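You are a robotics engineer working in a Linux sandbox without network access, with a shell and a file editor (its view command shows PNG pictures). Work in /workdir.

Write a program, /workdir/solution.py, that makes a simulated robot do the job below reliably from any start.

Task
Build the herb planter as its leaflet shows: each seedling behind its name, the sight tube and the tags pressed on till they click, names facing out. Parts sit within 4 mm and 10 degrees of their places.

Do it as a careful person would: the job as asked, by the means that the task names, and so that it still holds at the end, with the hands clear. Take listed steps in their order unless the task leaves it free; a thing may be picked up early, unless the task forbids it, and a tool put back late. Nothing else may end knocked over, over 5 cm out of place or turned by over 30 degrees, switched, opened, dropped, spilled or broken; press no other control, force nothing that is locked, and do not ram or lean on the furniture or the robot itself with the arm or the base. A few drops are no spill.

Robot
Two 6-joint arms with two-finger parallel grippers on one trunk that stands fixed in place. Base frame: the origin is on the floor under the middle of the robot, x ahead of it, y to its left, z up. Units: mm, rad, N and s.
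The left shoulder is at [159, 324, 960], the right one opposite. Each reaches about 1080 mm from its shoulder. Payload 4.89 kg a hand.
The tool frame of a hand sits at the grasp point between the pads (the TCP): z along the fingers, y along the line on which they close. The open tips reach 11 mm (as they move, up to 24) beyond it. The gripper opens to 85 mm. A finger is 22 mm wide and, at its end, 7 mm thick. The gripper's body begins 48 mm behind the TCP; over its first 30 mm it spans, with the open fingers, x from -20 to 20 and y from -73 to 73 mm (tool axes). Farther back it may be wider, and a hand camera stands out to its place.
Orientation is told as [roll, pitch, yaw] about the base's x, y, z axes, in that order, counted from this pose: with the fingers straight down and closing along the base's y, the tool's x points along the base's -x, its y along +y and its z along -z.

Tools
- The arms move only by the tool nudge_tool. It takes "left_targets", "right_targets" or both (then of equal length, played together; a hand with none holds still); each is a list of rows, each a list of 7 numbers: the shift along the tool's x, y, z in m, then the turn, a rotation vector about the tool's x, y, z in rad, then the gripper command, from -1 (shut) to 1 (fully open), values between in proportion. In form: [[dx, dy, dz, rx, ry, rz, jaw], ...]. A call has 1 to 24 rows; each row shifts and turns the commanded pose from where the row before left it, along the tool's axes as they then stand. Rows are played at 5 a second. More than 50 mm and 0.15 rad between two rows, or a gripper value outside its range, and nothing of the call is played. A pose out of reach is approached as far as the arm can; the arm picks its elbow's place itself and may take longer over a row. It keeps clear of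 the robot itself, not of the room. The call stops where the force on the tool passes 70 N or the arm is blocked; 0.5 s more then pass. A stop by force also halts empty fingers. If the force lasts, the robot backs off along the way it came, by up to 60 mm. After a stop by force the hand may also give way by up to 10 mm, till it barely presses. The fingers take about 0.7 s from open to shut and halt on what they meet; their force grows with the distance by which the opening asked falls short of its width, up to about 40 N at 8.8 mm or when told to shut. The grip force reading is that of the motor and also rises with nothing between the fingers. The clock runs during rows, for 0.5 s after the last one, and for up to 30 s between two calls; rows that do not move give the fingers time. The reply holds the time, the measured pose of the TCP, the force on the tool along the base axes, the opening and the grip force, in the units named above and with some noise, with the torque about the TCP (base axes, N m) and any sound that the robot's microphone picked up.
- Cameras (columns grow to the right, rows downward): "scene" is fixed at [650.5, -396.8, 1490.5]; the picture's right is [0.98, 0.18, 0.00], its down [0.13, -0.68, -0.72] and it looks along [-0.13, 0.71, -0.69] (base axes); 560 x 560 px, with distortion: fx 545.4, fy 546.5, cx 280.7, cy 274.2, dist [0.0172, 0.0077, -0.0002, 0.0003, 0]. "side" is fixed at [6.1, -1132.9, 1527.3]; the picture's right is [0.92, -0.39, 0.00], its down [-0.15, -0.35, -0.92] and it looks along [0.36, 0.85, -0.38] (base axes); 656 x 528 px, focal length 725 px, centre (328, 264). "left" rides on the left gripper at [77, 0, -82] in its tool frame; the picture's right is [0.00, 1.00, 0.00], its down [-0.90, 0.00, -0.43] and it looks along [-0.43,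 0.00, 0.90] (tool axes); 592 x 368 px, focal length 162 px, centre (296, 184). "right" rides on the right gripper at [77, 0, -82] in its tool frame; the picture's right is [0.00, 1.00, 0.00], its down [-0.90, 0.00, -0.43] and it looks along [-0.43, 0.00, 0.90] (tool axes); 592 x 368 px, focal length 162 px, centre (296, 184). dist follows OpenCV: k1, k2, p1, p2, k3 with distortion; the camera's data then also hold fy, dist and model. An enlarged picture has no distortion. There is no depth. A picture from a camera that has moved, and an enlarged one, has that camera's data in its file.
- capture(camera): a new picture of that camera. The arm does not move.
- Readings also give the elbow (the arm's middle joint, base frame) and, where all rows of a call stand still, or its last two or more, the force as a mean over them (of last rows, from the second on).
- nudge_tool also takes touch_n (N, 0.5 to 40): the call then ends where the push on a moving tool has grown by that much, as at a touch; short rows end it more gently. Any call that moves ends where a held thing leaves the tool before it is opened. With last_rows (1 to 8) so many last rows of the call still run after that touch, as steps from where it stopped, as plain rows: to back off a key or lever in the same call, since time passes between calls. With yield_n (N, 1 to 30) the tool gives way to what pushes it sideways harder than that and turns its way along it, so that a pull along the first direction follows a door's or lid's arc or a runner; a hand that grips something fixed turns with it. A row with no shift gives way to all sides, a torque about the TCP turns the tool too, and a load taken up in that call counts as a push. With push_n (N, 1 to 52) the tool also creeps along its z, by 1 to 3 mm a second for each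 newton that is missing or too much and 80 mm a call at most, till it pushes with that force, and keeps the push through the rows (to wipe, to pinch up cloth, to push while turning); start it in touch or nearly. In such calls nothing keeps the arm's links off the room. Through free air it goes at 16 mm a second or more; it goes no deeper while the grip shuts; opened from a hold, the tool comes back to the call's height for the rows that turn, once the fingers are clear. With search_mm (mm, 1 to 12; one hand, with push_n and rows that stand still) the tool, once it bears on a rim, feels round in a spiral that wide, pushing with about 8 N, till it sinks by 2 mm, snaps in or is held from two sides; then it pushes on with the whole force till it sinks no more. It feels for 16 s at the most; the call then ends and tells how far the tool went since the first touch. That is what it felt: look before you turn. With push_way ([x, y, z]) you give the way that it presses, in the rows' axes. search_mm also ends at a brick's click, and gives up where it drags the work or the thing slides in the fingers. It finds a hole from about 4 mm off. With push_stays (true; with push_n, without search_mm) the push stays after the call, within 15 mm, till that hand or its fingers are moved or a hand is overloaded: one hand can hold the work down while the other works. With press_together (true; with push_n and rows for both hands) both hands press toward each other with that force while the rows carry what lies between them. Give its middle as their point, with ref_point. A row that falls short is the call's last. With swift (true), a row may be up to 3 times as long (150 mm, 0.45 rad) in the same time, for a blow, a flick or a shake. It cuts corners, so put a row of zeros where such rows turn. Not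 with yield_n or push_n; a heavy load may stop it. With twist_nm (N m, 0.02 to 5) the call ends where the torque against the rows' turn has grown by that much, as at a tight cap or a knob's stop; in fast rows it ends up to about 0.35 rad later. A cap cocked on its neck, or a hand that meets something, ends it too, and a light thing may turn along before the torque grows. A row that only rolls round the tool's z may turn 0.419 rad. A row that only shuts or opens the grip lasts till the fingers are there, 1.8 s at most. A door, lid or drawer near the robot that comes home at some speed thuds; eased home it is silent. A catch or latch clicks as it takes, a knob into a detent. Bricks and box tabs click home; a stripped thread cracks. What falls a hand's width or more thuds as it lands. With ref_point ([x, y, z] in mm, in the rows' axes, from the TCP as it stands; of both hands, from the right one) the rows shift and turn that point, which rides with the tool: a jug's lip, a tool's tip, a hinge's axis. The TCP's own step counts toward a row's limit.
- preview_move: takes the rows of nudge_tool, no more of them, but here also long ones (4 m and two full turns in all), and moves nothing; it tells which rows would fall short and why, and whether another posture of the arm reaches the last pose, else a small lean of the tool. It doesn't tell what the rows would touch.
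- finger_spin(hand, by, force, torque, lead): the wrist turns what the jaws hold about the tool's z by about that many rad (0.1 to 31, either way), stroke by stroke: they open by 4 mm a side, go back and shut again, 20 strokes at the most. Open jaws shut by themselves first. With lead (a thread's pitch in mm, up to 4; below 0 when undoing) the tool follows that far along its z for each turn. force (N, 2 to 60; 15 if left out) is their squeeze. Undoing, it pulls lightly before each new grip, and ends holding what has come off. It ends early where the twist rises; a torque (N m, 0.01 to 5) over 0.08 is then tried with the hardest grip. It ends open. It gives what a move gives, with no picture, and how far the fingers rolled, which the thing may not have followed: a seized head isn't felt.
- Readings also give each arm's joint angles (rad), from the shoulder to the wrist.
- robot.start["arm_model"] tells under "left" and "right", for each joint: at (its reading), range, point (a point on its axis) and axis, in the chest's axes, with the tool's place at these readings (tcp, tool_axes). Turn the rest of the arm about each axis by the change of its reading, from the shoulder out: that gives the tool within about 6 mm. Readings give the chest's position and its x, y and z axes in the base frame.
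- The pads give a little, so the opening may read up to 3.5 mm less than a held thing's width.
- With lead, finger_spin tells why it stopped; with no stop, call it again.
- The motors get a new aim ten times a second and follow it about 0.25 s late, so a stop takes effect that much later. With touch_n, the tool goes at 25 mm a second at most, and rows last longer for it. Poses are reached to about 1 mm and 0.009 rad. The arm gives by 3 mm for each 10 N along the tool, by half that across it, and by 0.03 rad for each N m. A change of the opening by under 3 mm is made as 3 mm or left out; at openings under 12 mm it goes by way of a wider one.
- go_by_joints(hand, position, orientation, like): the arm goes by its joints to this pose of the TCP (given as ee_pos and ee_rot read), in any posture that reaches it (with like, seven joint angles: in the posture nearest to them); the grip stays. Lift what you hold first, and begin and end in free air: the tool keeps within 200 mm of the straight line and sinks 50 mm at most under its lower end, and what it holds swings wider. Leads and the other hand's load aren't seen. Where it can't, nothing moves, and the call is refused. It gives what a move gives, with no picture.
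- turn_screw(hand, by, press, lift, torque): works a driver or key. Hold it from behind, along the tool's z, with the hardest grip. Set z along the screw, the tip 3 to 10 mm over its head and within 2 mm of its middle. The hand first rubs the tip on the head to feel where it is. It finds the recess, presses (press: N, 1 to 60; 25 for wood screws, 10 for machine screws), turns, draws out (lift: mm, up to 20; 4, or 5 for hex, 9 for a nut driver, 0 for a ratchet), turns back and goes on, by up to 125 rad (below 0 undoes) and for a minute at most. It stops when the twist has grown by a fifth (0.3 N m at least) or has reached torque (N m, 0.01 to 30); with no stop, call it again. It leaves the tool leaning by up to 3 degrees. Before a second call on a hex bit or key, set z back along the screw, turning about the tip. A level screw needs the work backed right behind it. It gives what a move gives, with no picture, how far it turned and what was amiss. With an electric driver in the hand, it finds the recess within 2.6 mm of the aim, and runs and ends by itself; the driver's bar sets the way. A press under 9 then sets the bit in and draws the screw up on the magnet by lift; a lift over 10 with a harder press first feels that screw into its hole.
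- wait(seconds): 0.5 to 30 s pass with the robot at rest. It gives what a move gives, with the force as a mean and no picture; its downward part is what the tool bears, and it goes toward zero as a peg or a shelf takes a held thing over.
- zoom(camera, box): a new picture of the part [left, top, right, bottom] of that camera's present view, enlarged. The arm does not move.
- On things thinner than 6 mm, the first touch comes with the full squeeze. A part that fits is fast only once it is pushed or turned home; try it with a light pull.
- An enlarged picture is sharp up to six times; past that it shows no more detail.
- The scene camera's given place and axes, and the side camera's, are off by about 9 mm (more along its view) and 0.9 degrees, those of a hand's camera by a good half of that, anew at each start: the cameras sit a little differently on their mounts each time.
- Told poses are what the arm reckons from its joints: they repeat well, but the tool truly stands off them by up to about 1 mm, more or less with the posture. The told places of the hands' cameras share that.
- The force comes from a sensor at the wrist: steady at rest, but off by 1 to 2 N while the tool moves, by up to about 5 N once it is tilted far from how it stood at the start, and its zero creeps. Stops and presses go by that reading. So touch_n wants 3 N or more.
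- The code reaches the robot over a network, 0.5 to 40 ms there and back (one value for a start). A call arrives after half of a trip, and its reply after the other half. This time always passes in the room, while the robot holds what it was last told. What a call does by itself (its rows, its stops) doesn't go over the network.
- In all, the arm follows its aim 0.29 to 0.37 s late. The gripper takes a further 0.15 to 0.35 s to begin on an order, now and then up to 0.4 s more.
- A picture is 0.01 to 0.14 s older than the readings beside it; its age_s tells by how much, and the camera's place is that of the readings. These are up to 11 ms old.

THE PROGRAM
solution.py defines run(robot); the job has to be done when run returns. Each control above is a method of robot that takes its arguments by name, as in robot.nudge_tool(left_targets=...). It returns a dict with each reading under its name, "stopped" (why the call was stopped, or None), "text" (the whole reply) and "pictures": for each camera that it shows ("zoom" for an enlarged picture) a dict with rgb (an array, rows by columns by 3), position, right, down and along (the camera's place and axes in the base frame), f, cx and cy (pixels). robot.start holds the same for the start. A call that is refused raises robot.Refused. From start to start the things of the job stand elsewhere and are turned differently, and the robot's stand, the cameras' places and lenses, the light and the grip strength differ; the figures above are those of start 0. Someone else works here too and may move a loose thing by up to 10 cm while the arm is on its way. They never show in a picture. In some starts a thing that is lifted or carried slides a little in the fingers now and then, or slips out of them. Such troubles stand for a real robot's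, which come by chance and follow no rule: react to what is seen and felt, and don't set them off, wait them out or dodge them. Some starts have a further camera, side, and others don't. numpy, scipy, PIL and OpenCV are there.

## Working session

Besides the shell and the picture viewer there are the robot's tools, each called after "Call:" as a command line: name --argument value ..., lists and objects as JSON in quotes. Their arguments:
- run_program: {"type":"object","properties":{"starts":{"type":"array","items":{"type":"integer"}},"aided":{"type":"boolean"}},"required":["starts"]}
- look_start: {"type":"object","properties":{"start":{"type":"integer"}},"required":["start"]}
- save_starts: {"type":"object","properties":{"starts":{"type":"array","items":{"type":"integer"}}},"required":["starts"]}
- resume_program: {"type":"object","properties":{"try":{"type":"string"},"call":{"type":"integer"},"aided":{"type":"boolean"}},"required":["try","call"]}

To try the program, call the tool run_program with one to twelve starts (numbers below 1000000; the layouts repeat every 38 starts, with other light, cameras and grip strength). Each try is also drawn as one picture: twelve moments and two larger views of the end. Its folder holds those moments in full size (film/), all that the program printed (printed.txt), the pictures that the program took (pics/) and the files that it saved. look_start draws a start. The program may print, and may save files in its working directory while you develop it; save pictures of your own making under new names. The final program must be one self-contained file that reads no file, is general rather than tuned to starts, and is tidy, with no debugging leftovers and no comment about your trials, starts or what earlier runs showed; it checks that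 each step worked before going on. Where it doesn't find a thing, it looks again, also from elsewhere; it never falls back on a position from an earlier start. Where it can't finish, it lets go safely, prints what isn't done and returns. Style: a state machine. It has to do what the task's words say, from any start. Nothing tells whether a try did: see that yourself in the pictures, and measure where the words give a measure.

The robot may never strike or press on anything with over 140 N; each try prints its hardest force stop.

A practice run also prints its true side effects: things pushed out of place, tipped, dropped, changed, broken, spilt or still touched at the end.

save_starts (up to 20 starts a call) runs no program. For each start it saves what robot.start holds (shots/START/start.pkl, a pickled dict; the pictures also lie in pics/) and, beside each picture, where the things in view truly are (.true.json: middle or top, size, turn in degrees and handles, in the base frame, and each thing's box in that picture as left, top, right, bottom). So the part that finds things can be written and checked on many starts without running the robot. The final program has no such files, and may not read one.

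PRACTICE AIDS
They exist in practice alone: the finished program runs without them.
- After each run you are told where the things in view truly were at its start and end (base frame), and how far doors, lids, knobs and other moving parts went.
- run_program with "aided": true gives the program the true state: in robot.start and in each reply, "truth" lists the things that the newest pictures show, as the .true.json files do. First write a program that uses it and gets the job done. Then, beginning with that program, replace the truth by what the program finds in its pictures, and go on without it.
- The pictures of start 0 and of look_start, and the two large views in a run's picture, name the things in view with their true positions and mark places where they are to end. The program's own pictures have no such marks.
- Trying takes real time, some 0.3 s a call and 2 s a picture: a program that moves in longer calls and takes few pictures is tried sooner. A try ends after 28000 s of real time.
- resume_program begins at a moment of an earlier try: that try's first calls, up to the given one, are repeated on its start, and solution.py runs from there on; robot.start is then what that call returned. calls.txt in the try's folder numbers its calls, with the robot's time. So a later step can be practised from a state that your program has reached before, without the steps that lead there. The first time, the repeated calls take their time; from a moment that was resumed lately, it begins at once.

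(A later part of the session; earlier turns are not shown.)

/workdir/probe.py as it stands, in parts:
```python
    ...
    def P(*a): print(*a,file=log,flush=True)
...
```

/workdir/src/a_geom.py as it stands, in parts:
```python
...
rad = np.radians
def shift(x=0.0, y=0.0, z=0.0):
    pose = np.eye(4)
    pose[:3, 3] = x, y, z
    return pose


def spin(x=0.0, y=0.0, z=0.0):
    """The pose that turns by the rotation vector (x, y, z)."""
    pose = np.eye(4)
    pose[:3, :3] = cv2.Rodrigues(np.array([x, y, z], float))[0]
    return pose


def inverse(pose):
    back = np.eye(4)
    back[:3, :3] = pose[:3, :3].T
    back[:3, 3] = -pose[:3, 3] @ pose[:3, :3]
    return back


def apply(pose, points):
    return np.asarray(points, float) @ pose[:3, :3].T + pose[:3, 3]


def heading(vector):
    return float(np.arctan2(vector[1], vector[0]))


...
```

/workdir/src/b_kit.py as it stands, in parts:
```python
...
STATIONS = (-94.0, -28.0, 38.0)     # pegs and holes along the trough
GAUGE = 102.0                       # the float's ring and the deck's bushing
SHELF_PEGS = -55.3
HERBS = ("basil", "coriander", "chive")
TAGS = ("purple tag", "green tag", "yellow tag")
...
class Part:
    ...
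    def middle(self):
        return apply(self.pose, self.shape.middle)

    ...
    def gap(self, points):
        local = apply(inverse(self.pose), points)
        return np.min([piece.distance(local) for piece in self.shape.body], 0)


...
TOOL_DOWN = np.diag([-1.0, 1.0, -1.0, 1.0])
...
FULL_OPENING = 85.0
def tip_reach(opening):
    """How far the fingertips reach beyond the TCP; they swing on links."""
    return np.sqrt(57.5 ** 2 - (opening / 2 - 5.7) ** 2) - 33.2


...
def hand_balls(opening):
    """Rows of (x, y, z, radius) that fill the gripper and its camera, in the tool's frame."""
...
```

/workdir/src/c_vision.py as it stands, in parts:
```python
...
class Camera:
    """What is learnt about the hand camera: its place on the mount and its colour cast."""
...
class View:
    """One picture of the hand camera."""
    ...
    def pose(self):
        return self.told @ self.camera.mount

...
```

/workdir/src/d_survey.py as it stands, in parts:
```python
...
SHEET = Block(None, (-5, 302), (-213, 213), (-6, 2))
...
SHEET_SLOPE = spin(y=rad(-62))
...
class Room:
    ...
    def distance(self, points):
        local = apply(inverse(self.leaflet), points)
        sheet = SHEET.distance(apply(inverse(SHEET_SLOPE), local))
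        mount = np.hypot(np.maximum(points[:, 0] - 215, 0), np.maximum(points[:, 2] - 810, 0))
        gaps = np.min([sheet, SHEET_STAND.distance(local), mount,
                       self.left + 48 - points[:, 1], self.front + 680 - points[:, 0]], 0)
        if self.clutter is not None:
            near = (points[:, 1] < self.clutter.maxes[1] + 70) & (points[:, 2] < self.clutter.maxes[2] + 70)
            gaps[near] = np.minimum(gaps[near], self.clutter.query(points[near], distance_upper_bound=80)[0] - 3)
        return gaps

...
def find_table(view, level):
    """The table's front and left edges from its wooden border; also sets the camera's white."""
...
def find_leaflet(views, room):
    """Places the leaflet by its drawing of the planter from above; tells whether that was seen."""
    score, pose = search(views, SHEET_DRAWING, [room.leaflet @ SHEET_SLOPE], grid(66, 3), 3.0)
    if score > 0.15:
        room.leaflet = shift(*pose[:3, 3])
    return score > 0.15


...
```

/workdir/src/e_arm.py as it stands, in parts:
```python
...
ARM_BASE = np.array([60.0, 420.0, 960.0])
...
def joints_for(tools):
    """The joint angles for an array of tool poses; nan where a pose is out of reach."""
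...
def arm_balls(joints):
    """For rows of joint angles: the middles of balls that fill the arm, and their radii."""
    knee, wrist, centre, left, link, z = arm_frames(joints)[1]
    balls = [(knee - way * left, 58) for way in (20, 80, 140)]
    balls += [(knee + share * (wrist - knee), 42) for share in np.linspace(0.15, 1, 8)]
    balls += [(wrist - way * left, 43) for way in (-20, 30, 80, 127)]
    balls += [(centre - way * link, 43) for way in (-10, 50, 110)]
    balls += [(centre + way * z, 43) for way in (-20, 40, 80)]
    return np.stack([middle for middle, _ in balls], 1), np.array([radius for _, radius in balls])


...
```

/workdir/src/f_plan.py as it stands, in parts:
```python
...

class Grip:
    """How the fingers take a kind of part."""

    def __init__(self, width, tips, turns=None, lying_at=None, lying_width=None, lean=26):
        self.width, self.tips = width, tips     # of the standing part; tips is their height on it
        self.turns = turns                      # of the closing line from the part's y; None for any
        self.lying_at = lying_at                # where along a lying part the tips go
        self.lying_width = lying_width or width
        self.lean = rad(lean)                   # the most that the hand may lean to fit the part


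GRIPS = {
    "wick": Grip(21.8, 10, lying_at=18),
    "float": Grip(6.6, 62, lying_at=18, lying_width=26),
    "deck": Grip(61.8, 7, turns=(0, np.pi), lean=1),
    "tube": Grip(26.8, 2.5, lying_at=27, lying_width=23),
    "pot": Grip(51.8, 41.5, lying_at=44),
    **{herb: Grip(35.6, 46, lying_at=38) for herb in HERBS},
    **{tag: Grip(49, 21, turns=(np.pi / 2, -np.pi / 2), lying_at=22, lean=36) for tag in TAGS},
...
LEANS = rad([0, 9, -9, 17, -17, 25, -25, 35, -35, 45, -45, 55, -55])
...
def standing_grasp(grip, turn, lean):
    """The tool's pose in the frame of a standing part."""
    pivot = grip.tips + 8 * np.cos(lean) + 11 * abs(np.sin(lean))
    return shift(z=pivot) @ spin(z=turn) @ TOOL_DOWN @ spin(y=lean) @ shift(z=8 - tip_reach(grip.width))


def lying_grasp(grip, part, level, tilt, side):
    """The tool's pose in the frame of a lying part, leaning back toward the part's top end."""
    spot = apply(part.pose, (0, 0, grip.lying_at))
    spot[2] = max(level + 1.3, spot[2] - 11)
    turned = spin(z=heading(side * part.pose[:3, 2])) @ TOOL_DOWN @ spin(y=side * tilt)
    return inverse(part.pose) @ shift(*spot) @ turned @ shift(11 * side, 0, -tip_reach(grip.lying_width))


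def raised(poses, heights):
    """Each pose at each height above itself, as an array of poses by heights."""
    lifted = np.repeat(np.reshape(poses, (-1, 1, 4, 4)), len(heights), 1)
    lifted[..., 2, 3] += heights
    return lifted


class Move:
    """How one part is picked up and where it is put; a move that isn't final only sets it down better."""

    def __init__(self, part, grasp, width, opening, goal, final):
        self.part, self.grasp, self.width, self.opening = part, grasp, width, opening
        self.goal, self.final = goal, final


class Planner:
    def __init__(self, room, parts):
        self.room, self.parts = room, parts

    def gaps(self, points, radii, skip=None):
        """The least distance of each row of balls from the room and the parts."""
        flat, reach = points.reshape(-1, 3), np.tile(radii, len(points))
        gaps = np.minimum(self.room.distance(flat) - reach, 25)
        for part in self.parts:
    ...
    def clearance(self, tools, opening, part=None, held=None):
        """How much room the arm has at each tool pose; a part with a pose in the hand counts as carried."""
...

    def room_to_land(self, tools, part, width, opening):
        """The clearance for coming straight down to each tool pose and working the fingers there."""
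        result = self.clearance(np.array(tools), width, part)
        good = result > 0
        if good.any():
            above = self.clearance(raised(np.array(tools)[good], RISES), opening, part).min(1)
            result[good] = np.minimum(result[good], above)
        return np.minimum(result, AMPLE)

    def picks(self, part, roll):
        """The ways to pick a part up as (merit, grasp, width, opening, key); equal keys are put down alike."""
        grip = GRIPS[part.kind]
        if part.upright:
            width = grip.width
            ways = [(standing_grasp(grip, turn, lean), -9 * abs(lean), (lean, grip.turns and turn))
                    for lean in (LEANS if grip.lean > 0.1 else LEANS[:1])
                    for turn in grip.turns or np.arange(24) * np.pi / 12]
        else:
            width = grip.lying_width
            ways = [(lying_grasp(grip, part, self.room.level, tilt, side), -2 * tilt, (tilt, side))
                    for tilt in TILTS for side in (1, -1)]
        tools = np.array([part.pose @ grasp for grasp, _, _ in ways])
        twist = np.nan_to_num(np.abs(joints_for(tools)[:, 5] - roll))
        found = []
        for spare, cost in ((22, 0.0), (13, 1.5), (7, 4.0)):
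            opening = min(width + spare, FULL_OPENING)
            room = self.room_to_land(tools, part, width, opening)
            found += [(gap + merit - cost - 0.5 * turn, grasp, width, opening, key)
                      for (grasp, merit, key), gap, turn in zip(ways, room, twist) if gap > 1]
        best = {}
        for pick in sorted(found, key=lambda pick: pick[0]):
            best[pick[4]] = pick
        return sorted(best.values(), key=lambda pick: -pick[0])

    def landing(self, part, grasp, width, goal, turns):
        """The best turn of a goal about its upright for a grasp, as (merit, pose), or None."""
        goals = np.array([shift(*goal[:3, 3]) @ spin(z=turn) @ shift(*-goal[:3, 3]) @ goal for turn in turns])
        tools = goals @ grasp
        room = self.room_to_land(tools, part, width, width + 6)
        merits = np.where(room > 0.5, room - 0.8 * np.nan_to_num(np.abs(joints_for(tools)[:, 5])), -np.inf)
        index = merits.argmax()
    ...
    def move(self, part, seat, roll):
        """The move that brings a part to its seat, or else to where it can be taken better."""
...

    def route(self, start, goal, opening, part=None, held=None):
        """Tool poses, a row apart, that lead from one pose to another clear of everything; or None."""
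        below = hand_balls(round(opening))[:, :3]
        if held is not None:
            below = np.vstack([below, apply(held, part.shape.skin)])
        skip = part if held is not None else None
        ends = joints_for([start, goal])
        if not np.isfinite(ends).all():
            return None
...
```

```bash
cd /workdir
python3 - <<'EOF'
import re
s=open('/workdir/src/d_survey.py').read()
s=s.replace('self.left + 48 -','self.left + 12 -')
open('/workdir/src/d_survey.py','w').write(s)
s=open('/workdir/src/e_arm.py').read()
s=s.replace('''    balls += [(knee + share * (wrist - knee), 42) for share in np.linspace(0.15, 1, 8)]
    balls += [(wrist - way * left, 43) for way in (-20, 30, 80, 127)]
''','''    balls += [(knee + share * (wrist - knee), 50) for share in np.linspace(0.15, 0.9, 8)]
    balls += [(wrist, 71)] + [(wrist - way * left, 45) for way in (45, 85, 127)]
''')
open('/workdir/src/e_arm.py','w').write(s)
s=open('/workdir/src/f_plan.py').read()
s=s.replace('"wick": Grip(21.8, 10,','"wick": Grip(21.8, 13,').replace('"tube": Grip(26.8, 2.5, lying_at=27, lying_width=23)','"tube": Grip(26.4, 14, lying_at=27)')
s=s.replace('"pot": Grip(51.8, 41.5, lying_at=44)','"pot": Grip(51.8, 41.5, lying_at=44, lean=36)')
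s=s.replace('''class Grip:''','''FLOOR, DECK_FOOT, DECK_TOP = 7.8, 58.0, 71.3     # heights in the planter

# The leaflet's steps in their order: the kind of part, its seat in the trough's
# frame, and the height of its foot where it first meets what guides it.
STEPS = [("wick", shift(x, 0, FLOOR), 25.0) for x in STATIONS] \\
    + [("float", shift(GAUGE, 0, FLOOR), 14.0), ("deck", shift(0, 0, DECK_FOOT), FLOOR + 84.5),
       ("tube", shift(GAUGE, 0, DECK_TOP), FLOOR + 84.5)] \\
    + [("pot", shift(x, 0, DECK_TOP - 39.1), DECK_TOP) for x in STATIONS] \\
    + [(herb, shift(x, 0, DECK_TOP - 35), DECK_TOP + 10.6) for herb, x in zip(HERBS, STATIONS)] \\
    + [(tag, shift(x, SHELF_PEGS, 8), 20.0) for tag, x in zip(TAGS, STATIONS)]


class Grip:''')
open('/workdir/src/f_plan.py','w').write(s)
EOF
cat > t_plan.py <<'EOF'
import glob,pickle,sys,time
for f in sorted(glob.glob('src/[a-f]_*.py')): exec(open(f).read())
HE=pickle.load(open('stats.pkl','rb'))[1]
def world(d):
    S=pickle.load(open(d+'/shots.pkl','rb'));he,O=HE[d];cam=Camera();cam.mount=shift(*he[:3])@spin(*he[3:]/100)
    V=[View(s['pic'],cam,85) for s in S]
    room=find_table(V[0],740.);find_leaflet([V[0],V[3],V[4]],room)
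    parts=[Part(k+' tag' if k in('purple','green','yellow') else k,T) for k,T in O]
    for p in parts:
        if p.kind!='trough': p.pose=shift(z=740-apply(p.pose,p.shape.solid)[:,2].min())@p.pose
    return room,parts
if __name__=='__main__':
  for d in sorted(glob.glob('runs/007_start*')):
    if len(sys.argv)>1 and d.split('start')[1] not in sys.argv[1:]: continue
    room,parts=world(d);pl=Planner(room,parts);tr=[p for p in parts if p.kind=='trough'][0].pose;done=[];s=''
    tool=shift(480,300,1150)@TOOL_DOWN;t0=time.time()
    for kind,seat,entry in STEPS:
        part=[p for p in parts if p.kind==kind and p not in done][0];done.append(part);s+=' '+kind[:3]+':'
        for k in range(3):
            m=pl.move(part,tr@seat,joints_for(tool)[0,5])
            if m is None: s+='NONE!!';break
            G=part.pose@m.grasp;D=m.goal@m.grasp
            s+='%.0f'%np.degrees(np.arccos(min(1,-G[2,2])))+('' if m.final else '>%.0f,'%np.degrees(np.arccos(min(1,-D[2,2]))))
            if pl.route(tool,shift(z=75)@G,m.opening) is None: s+='R1!!'
            if pl.route(shift(z=75)@G,shift(z=60)@D,m.width,part,inverse(m.grasp)) is None: s+='R2!!'
            tool=shift(z=75)@D;part.pose=m.goal
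            if m.final: break
        else: s+='LOOP!!'
        part.pose=tr@seat
    print(d[14:],s,'t%.0f'%(time.time()-t0),flush=True)
EOF
(python3 t_plan.py 0 1 10 14 15 18 > /tmp/a.txt & python3 t_plan.py 21 23 27 31 5 7 > /tmp/b.txt; wait; cat /tmp/a.txt /tmp/b.txt)
```

```text
0  wic:25>25,0 wic:0 wic:9 flo:25 dec:0 tub:0 pot:45>45,0 pot:35 pot:0 bas:0>0,0>0,0>0,LOOP!! cor:0>0,0>0,0>0,LOOP!! chi:0>0,R2!!0>0,0>0,LOOP!! pur:45>64,17 gre:58>51,9 yel:0>0,0>0,0>0,LOOP!! t26
1  wic:0 wic:0 wic:0 flo:0 dec:0 tub:NONE!! pot:35 pot:17 pot:35 bas:0>0,0>0,0>0,LOOP!! cor:0>0,0>0,0>0,LOOP!! chi:0>0,0>0,0>0,LOOP!! pur:58>51,17 gre:17 yel:45>64,17 t20
10  wic:0 wic:9 wic:0 flo:0 dec:0 tub:NONE!! pot:35 pot:9 pot:25 bas:0>0,0>0,0>0,LOOP!! cor:0>0,0>0,0>0,LOOP!! chi:0>0,R2!!0>0,0>0,LOOP!! pur:58>51,17 gre:45>64,17 yel:45>64,17 t20
14  wic:0 wic:35>35,0 wic:0 flo:0 dec:0 tub:30>62,0 pot:NONE!! pot:17 pot:35 bas:0>0,0>0,0>0,LOOP!! cor:0>0,0>0,0>0,LOOP!! chi:0>0,0>0,0>0,LOOP!! pur:17 gre:17 yel:20>20,20>20,20>20,LOOP!! t24
15  wic:9 wic:9 wic:0 flo:17 dec:0 tub:NONE!! pot:0 pot:0 pot:NONE!! bas:0>0,0>0,0>0,LOOP!! cor:0>0,0>0,0>0,LOOP!! chi:0>0,0>0,0>0,LOOP!! pur:0>0,17 gre:58>51,9 yel:NONE!! t22
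18  wic:17 wic:17 wic:35>35,0 flo:0 dec:0 tub:20>20,38>54,0 pot:25 pot:9 pot:17 bas:0>0,0>0,0>0,LOOP!! cor:0>0,0>0,0>0,LOOP!! chi:0>0,0>0,0>0,LOOP!! pur:58>51,17 gre:58>51,9 yel:45>64,17 t23
21  wic:0 wic:9 wic:0 flo:0 dec:0 tub:30>62,0 pot:17 pot:17 pot:0 bas:0>0,0>0,0>0,LOOP!! cor:0>0,0>0,0>0,LOOP!! chi:0>0,0>0,0>0,LOOP!! pur:58>51,17 gre:17 yel:9>9,0>0,0>0,LOOP!! t25
23  wic:25>25,0 wic:0 wic:0 flo:0 dec:0 tub:NONE!! pot:35 pot:17 pot:17 bas:0>0,0>0,0>0,LOOP!! cor:0>0,0>0,0>0,LOOP!! chi:0>0,0>0,0>0,LOOP!! pur:17 gre:45>64,17 yel:17 t23
27  wic:0 wic:0 wic:9 flo:0 dec:0 tub:NONE!! pot:0 pot:0 pot:25 bas:0>0,0>0,0>0,LOOP!! cor:0>0,0>0,0>0,LOOP!! chi:0>0,0>0,0>0,LOOP!! pur:20>20,20>20,20>20,LOOP!! gre:17 yel:0>0,17 t24
31  wic:9 wic:0 wic:0 flo:0 dec:0 tub:17 pot:35 pot:9 pot:17 bas:0>0,0>0,0>0,LOOP!! cor:0>0,0>0,0>0,LOOP!! chi:0>0,0>0,0>0,LOOP!! pur:45>64,17 gre:45>64,17 yel:45>64,17 t23
5  wic:25>25,0 wic:0 wic:0 flo:9 dec:0 tub:38>54,0 pot:17 pot:9 pot:17 bas:0>0,0>0,0>0,LOOP!! cor:0>0,0>0,0>0,LOOP!! chi:0>0,0>0,0>0,LOOP!! pur:17 gre:17 yel:NONE!! t20
7  wic:0 wic:0 wic:0 flo:25 dec:0 tub:9 pot:9 pot:0 pot:17 bas:0>0,0>0,0>0,LOOP!! cor:0>0,0>0,0>0,LOOP!! chi:0>0,0>0,0>0,LOOP!! pur:45>64,17 gre:17 yel:45>64,17 t21
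```

```bash
cd /workdir && sed -i 's/Grip(35.6, 46,/Grip(35.6, 47.5,/' src/f_plan.py && cat > t_why.py <<'EOF'
exec(open('t_plan.py').read().split("if __name__")[0])
def why(pl,tool,part,opening):
    q=joints_for(tool)
    if not np.isfinite(q).all(): return 'IK'
    b=hand_balls(round(opening));pts=apply(tool,b[:,:3]);m,r=arm_balls(q);m=m[0];out={}
    for nm,P,R in(('hand',pts,b[:,3]),('arm',m,r+4)):
        loc=apply(inverse(pl.room.leaflet),P)
        out[nm+'wall']=(pl.room.left+12-P[:,1]-R).min();out[nm+'sheet']=(SHEET.distance(apply(inverse(SHEET_SLOPE),loc))-R).min()
        out[nm+'mount']=(np.hypot(np.maximum(P[:,0]-215,0),np.maximum(P[:,2]-810,0))-R).min();out[nm+'table']=(P[:,2]-740-1.2*R).min()+3
        for p in pl.parts:
            if p is not part: out[nm+p.kind]=min(out.get(nm+p.kind,99),(p.gap(P)-R).min())
    out['own']=np.linalg.norm(m[15:,:2]-ARM_BASE[:2],axis=1).min()-215
    return ' '.join('%s%.0f'%kv for kv in out.items() if kv[1]<2)
for n,kind in(('14','pot'),('15','pot'),('1','tube'),('10','tube'),('15','tube'),('23','tube'),('27','tube'),('15','yellow tag'),('5','yellow tag'),('14','yellow tag'),('27','purple tag'),('21','yellow tag')):
    room,parts=world('runs/007_start'+n)
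    early=['wick','float']+(['pot','tube'] if 'tag' in kind else [])
    parts=[p for p in parts if p.kind not in early];pl=Planner(room,parts)
    for p in parts:
        if p.kind==kind and (kind!='pot' or not pl.picks(p,0)):
            print(n,kind,'at',p.middle[:2].round(),'rel',(p.middle[:2]-(room.front,room.left)).round(),'leaf',(room.leaflet[:2,3]+(0,210)-(room.front,room.left)).round(),'axis %.0f'%np.degrees(heading(p.pose[:3,2])),len(pl.picks(p,0)))
            g=GRIPS[kind]
            if p.upright:
                W=[(t,l,p.pose@standing_grasp(g,t,l)) for t in np.arange(24)*np.pi/12 for l in LEANS]
                c=pl.clearance(np.array([w[2] for w in W]),g.width+7,p)
                for i in np.argsort(-c)[:3]: print('    ',np.degrees(heading(W[i][2][:3,2])).round(),np.degrees(W[i][1]).round(),why(pl,W[i][2],p,g.width+7))
            else:
                for t in(0,20,38,52): print('    ',t,[why(pl,p.pose@lying_grasp(g,p,740,rad(t),s),p,g.lying_width+7) for s in(1,-1)])
EOF
python3 t_why.py
```

```text
14 pot at [864. 515.] rel [471. -69.] leaf [ 406. -162.] axis 0 0
     59.0 35.0 
     59.0 -35.0 
     74.0 -25.0 armwall0
15 pot at [726. 672.] rel [431. -60.] leaf [ 376. -126.] axis 0 0
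     72.0 17.0 armwall-0
     72.0 -17.0 armwall-0
     57.0 -25.0 handsheet-2
1 tube at [451. 466.] rel [  60. -168.] leaf [ 403. -138.] axis 113 0
     0 ['', '']
     20 ['armwall-7', 'armwall-7']
     38 ['armwall-49', 'armwall-49']
     52 ['armwall-85', 'armwall-85']
10 tube at [602. 479.] rel [ 161. -155.] leaf [ 403. -102.] axis 1 0
     0 ['', '']
     20 ['armwall-2', 'armwall-2']
     38 ['armwall-11', 'handpot0 armwall-11']
     52 ['armwall-18', 'IK']
15 tube at [522. 687.] rel [227. -45.] leaf [ 376. -126.] axis -2 0
     0 ['handwall-11 armwall-37', 'handwall-11 armwall-37']
     20 ['handwall-10 armwall-54', 'handwall-10 armwall-54']
     38 ['handwall-9 handpot2 armwall-70', 'handwall-9 handpot2 armwall-70']
     52 ['handwall-8 armwall-82', 'handwall-8 armwall-82']
23 tube at [583. 541.] rel [ 152. -143.] leaf [ 421. -129.] axis 97 0
     0 ['', '']
     20 ['armwall-49', 'armwall-49']
     38 ['armwall-110', 'handpot-12 armwall-110']
     52 ['handpot-16 armwall-157', 'handwall-7 handpot-16 armwall-157']
27 tube at [504. 704.] rel [209. -80.] leaf [ 400. -129.] axis 35 0
     0 ['', '']
     20 ['armwall-53', 'IK']
     38 ['handwall0 armwall-109', 'IK']
     52 ['handwall-12 armwall-150', 'IK']
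15 yellow tag at [355. 357.] rel [  60. -375.] leaf [ 376. -126.] axis 114 0
     0 ['own-3', 'own-3']
     20 ['IK', 'IK']
     38 ['IK', 'IK']
     52 ['IK', 'IK']
5 yellow tag at [407. 305.] rel [  64. -379.] leaf [ 397. -165.] axis 140 0
     0 ['', '']
     20 ['IK', 'IK']
     38 ['IK', 'IK']
     52 ['IK', 'IK']
14 yellow tag at [447. 318.] rel [  54. -266.] leaf [ 406. -162.] axis 47 4
     0 ['', '']
     20 ['', '']
     38 ['armwall-9', 'armwall-9']
     52 ['armwall-44', 'handtable2 armwall-44']
27 purple tag at [353. 267.] rel [  58. -517.] leaf [ 400. -129.] axis -43 7
     0 ['', '']
     20 ['', '']
     38 ['', '']
     52 ['handgreen tag-2', 'handtable2 handgreen tag-7']
21 yellow tag at [336. 366.] rel [  43. -368.] leaf [ 403. -129.] axis 0 12
     -129.0 -45.0 
     -129.0 -35.0 
     -129.0 -25.0 
```

```bash
cd /workdir && python3 - <<'EOF'
s=open('/workdir/src/f_plan.py').read()
a=s.index('class Grip:');b=s.index('def raised(')
s=s[:a]+'''class Grip:
    """How the fingers take a kind of part."""

    def __init__(self, width, tips, turns=None, lean=26, lying_at=0, lying_width=None, length=None):
        self.width, self.tips = width, tips     # of the standing part; tips is their height on it
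        self.turns = turns                      # of the closing line from the part's y; None for any
        self.lean = rad(lean)                   # the most that the hand may lean to fit the part
        self.lying_at = lying_at                # where along a lying part the tips go
        self.lying_width = lying_width or width
        self.length = length                    # if a lying part can be taken by its ends


GRIPS = {
    "wick": Grip(21.8, 13, lying_at=18, length=24.9),
    "float": Grip(6.6, 62, lying_at=18, lying_width=26),
    "deck": Grip(61.8, 7, turns=(0, np.pi), lean=1),
    "tube": Grip(26.4, 14, lean=18, lying_at=27, length=45.8),
    "pot": Grip(51.8, 41.5, lean=32, lying_at=44, length=49.7),
    **{herb: Grip(35.6, 47.5, lying_at=38) for herb in HERBS},
    **{tag: Grip(49, 21, turns=(np.pi / 2, -np.pi / 2), lean=32, lying_at=22) for tag in TAGS},
}
LEANS = rad([0, 8, -8, 16, -16, 23, -23, 30, -30, 37, -37, 45, -45, 55, -55])
TILTS = rad([0, 12, 22, 30, 38, 45, 52, 58, 64])
RISES = np.array([0.0, 10, 25, 45, 75])
AMPLE = 8.0                 # more room than this makes no pose better


def standing_grasp(grip, turn, lean):
    """The tool's pose in the frame of a standing part."""
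    pivot = grip.tips + 8 * np.cos(lean) + 11 * abs(np.sin(lean))
    return shift(z=pivot) @ spin(z=turn) @ TOOL_DOWN @ spin(y=lean) @ shift(z=8 - tip_reach(grip.width))


def lying_grasp(grip, pose, level, quarter, tilt, side):
    """The tool's pose in the frame of a lying part, and the width between the fingers.

    The hand leans back toward the part's top end, or so many quarter turns from there, with the camera on
    its upper side or, where side is -1, on its lower one."""
    width, along = (grip.length, grip.length / 2) if quarter % 2 else (grip.lying_width, grip.lying_at)
    corner = 11 * min(1, tilt / rad(25))
    spot = apply(pose, (0, 0, along))
    spot[2] = max(level + 1.3, spot[2] - 11) + (11 - corner) * np.sin(tilt)
    turned = spin(z=heading(side * pose[:3, 2]) + quarter * np.pi / 2) @ TOOL_DOWN @ spin(y=side * tilt)
    return inverse(pose) @ shift(*spot) @ turned @ shift(corner * side, 0, -tip_reach(width)), width


'''+s[b:]
a=s.index('class Move:');b=s.index('class Planner:')
s=s[:a]+'''class Move:
    """How one part is picked up and where it is put; a move that isn't final only sets it down better."""

    def __init__(self, part, grasp, width, lean):
        self.part, self.grasp, self.width, self.lean = part, grasp, width, lean
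        self.merit, self.opening, self.goal, self.final = -np.inf, None, None, False


'''+s[b:]
a=s.index('    def room_to_land(');b=s.index('    def route(')
s=s[:a]+'''    def room_to_land(self, tools, part, width, opening):
        """The clearance for coming straight down to each tool pose and working the fingers there."""
        result = self.clearance(tools, width, part)
        good = result > 0
        if good.any():
            above = self.clearance(raised(tools[good], RISES), opening, part).min(1)
            result[good] = np.minimum(result[good], above)
        return np.minimum(result, AMPLE)

    def picks(self, part, roll):
        """The best way to pick a part up for each kind of hold, the best first."""
        grip = GRIPS[part.kind]
        if part.upright:
            holds = [[Move(part, standing_grasp(grip, turn, lean), grip.width, abs(lean)) for turn in turns]
                     for lean in (LEANS if grip.lean > 0.1 else LEANS[:1])
                     for turns in ([[turn] for turn in grip.turns] if grip.turns else [np.arange(24) * np.pi / 12])]
        else:
            holds = [[Move(part, *lying_grasp(grip, part.pose, self.room.level, quarter, tilt, side), tilt / 4)]
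                     for quarter in range(0, 4, 1 if grip.length else 2) for tilt in TILTS for side in (1, -1)]
        for width in {hold[0].width for hold in holds}:
            moves = [move for hold in holds for move in hold if move.width == width]
            for spare, cost in ((22, 0.0), (13, 1.5), (7, 4.0)):
                tools = np.array([part.pose @ move.grasp for move in moves])
                opening = min(width + spare, FULL_OPENING)
                gaps = self.room_to_land(tools, part, width, opening)
                for move, gap, twist in zip(moves, gaps, joints_for(tools)[:, 5] - roll):
                    merit = gap - cost - 9 * move.lean - 0.5 * abs(twist)
                    if gap > 0.5 and merit > move.merit:
                        move.merit, move.opening = merit, opening
                moves = [move for move, gap in zip(moves, gaps) if -10 < gap < AMPLE]
                if not moves:
                    break
        best = [max(hold, key=lambda move: move.merit) for hold in holds]
        return sorted((move for move in best if move.opening), key=lambda move: -move.merit)

    def free_spots(self, part):
        """Open places on the table, the roomiest first."""
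        xs, ys = self.room.front + np.arange(80, 300, 15), self.room.left - np.arange(170, 560, 15)
        spots = np.array([(x, y, self.room.level + 10) for x in xs if x > 440 for y in ys])
        room = np.min([other.distance(spots) for other in self.parts if other is not part], 0)
        merits = np.minimum(room, 90) - 0.03 * np.linalg.norm(spots - part.middle, axis=1)
        kept = []
        for index in np.argsort(-merits):
            spot = spots[index, :2]
            if room[index] > part.shape.solid[:, :2].max() + 15 and all(np.hypot(*spot - s) > 60 for s in kept):
                kept.append(spot)
        return kept[:4]

    def staging(self, part, upright):
        """Poses on free spots from which the part can be taken further, and the room there is for that."""
        grip = GRIPS[part.kind]
        if not upright:
            rest = shift(*-part.middle[:2]) @ part.pose
            grasp, width = lying_grasp(grip, part.pose, self.room.level, 0, rad(52), 1)
        else:
            rest, width = shift(z=self.room.level), grip.width
            grasp = standing_grasp(grip, *((-np.pi / 2, rad(23)) if part.kind in TAGS else (0, 0)))
        poses = np.array([shift(*spot) @ spin(z=turn) @ rest for spot in self.free_spots(part)
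                          for turn in np.arange(12) * np.pi / 6]).reshape(-1, 4, 4)
        room = self.room_to_land(poses @ grasp, part, width, width + 13) if len(poses) else np.zeros(0)
        if upright and part.shape.round:
            room = np.repeat(room.reshape(-1, 12).max(1), 12)
        return poses[room > 1], room[room > 1] - AMPLE

    def best_goal(self, move, goals, merits=0.0):
        """Which of some goals suits a move's hold best, as (merit, goal)."""
        tools = goals @ move.grasp
        room = self.room_to_land(tools, move.part, move.width, move.width + 6)
        merits = np.where(room > 0.3, merits + room - 0.8 * np.nan_to_num(np.abs(joints_for(tools)[:, 5])), -np.inf)
        return merits.max(), goals[merits.argmax()]

    def move(self, part, seat, roll):
        """The move that brings a part to its seat, or else to where it can be taken better; or None."""
        picks = self.picks(part, roll)
        for stage in ("seat", "upright", "lying"):
            if stage == "seat":
                choices = [move for move in picks if part.upright and move.lean < GRIPS[part.kind].lean]
            else:
                goals, merits = self.staging(part, stage == "upright")
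                choices = [move for move in picks if len(goals) and (goals[0] @ move.grasp)[2, 2] < -0.3]
            best, best_merit = None, -np.inf
            for move in choices:
                if move.merit + AMPLE < best_merit + 1:
                    break
                if stage == "seat":
                    turns = np.arange(12) * np.pi / 6 - heading(move.grasp[:3, 1]) if part.shape.round else [0]
                    goals, merits = np.array([seat @ spin(z=turn) for turn in turns]), 0.0
                merit, move.goal = self.best_goal(move, goals, merits)
                if move.merit + merit > best_merit:
                    best, best_merit = move, move.merit + merit
            if best:
                best.final = stage == "seat"
                return best
        return None

'''+s[b:]
open('/workdir/src/f_plan.py','w').write(s)
EOF
(python3 t_plan.py 0 1 10 14 15 18 > /tmp/a.txt & python3 t_plan.py 21 23 27 31 5 7 > /tmp/b.txt; wait; cat /tmp/a.txt /tmp/b.txt)
```

```text
0  wic:30>30,0 wic:0 wic:8 flo:23 dec:0 tub:0 pot:45>45,0 pot:30 pot:0 bas:0 cor:0 chi:0R2!! pur:45>64,16 gre:58>51,8 yel:0>0,8 t9
1  wic:0 wic:0 wic:0 flo:0 dec:0 tub:0>0,38>54,0 pot:30 pot:16 pot:37>37,0 bas:0 cor:0 chi:0 pur:58>51,16 gre:16 yel:45>64,16 t10
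10  wic:0 wic:8 wic:0 flo:0 dec:0 tub:0>0,38>54,0 pot:30 pot:8 pot:30 bas:0 cor:0 chi:0R2!! pur:58>51,16 gre:45>64,16 yel:45>64,16 t8
14  wic:0 wic:30>30,0 wic:0 flo:0 dec:0 tub:30>62,0 pot:30 pot:16 pot:30 bas:0 cor:0 chi:0 pur:16 gre:16 yel:0>0,58>51,0>0,LOOP!! t9
15  wic:8 wic:8 wic:0 flo:16 dec:0 tub:22>22,38>54,0 pot:0 pot:0 pot:NONE!! bas:0 cor:0 chi:0 pur:0>0,16 gre:58>51,8 yel:12>12,58>51,8 t8
18  wic:16 wic:16 wic:30>30,0 flo:0 dec:0 tub:0>0,38>54,0 pot:23 pot:8 pot:16 bas:0 cor:0 chi:0 pur:45>64,16 gre:58>51,8 yel:45>64,16 t8
21  wic:0 wic:8 wic:0 flo:0 dec:0 tub:30>62,0 pot:16 pot:16 pot:0 bas:0 cor:0 chi:0 pur:58>51,16 gre:16 yel:8>8,16 t9
23  wic:23>23,0 wic:0 wic:0 flo:0 dec:0 tub:0>0,38>54,0 pot:30 pot:16 pot:16 bas:0 cor:0 chi:0 pur:16 gre:45>64,16 yel:16 t9
27  wic:0 wic:0 wic:8 flo:0 dec:0 tub:12>12,38>54,0 pot:0 pot:0 pot:23 bas:0 cor:0 chi:0 pur:0>0,58>51,16 gre:16 yel:0>0,16 t9
31  wic:8 wic:0 wic:0 flo:0 dec:0 tub:16 pot:30 pot:16 pot:23 bas:0 cor:0 chi:0 pur:45>64,16 gre:45>64,16 yel:45>64,16 t7
5  wic:30>30,0 wic:0 wic:0 flo:8 dec:0 tub:38>54,0 pot:16 pot:16 pot:16 bas:0 cor:0 chi:0 pur:16 gre:16 yel:0>0,45>64,16 t8
7  wic:0 wic:0 wic:0 flo:23 dec:0 tub:8 pot:16 pot:0 pot:16 bas:0 cor:0 chi:0 pur:45>64,16 gre:16 yel:45>64,16 t8
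```

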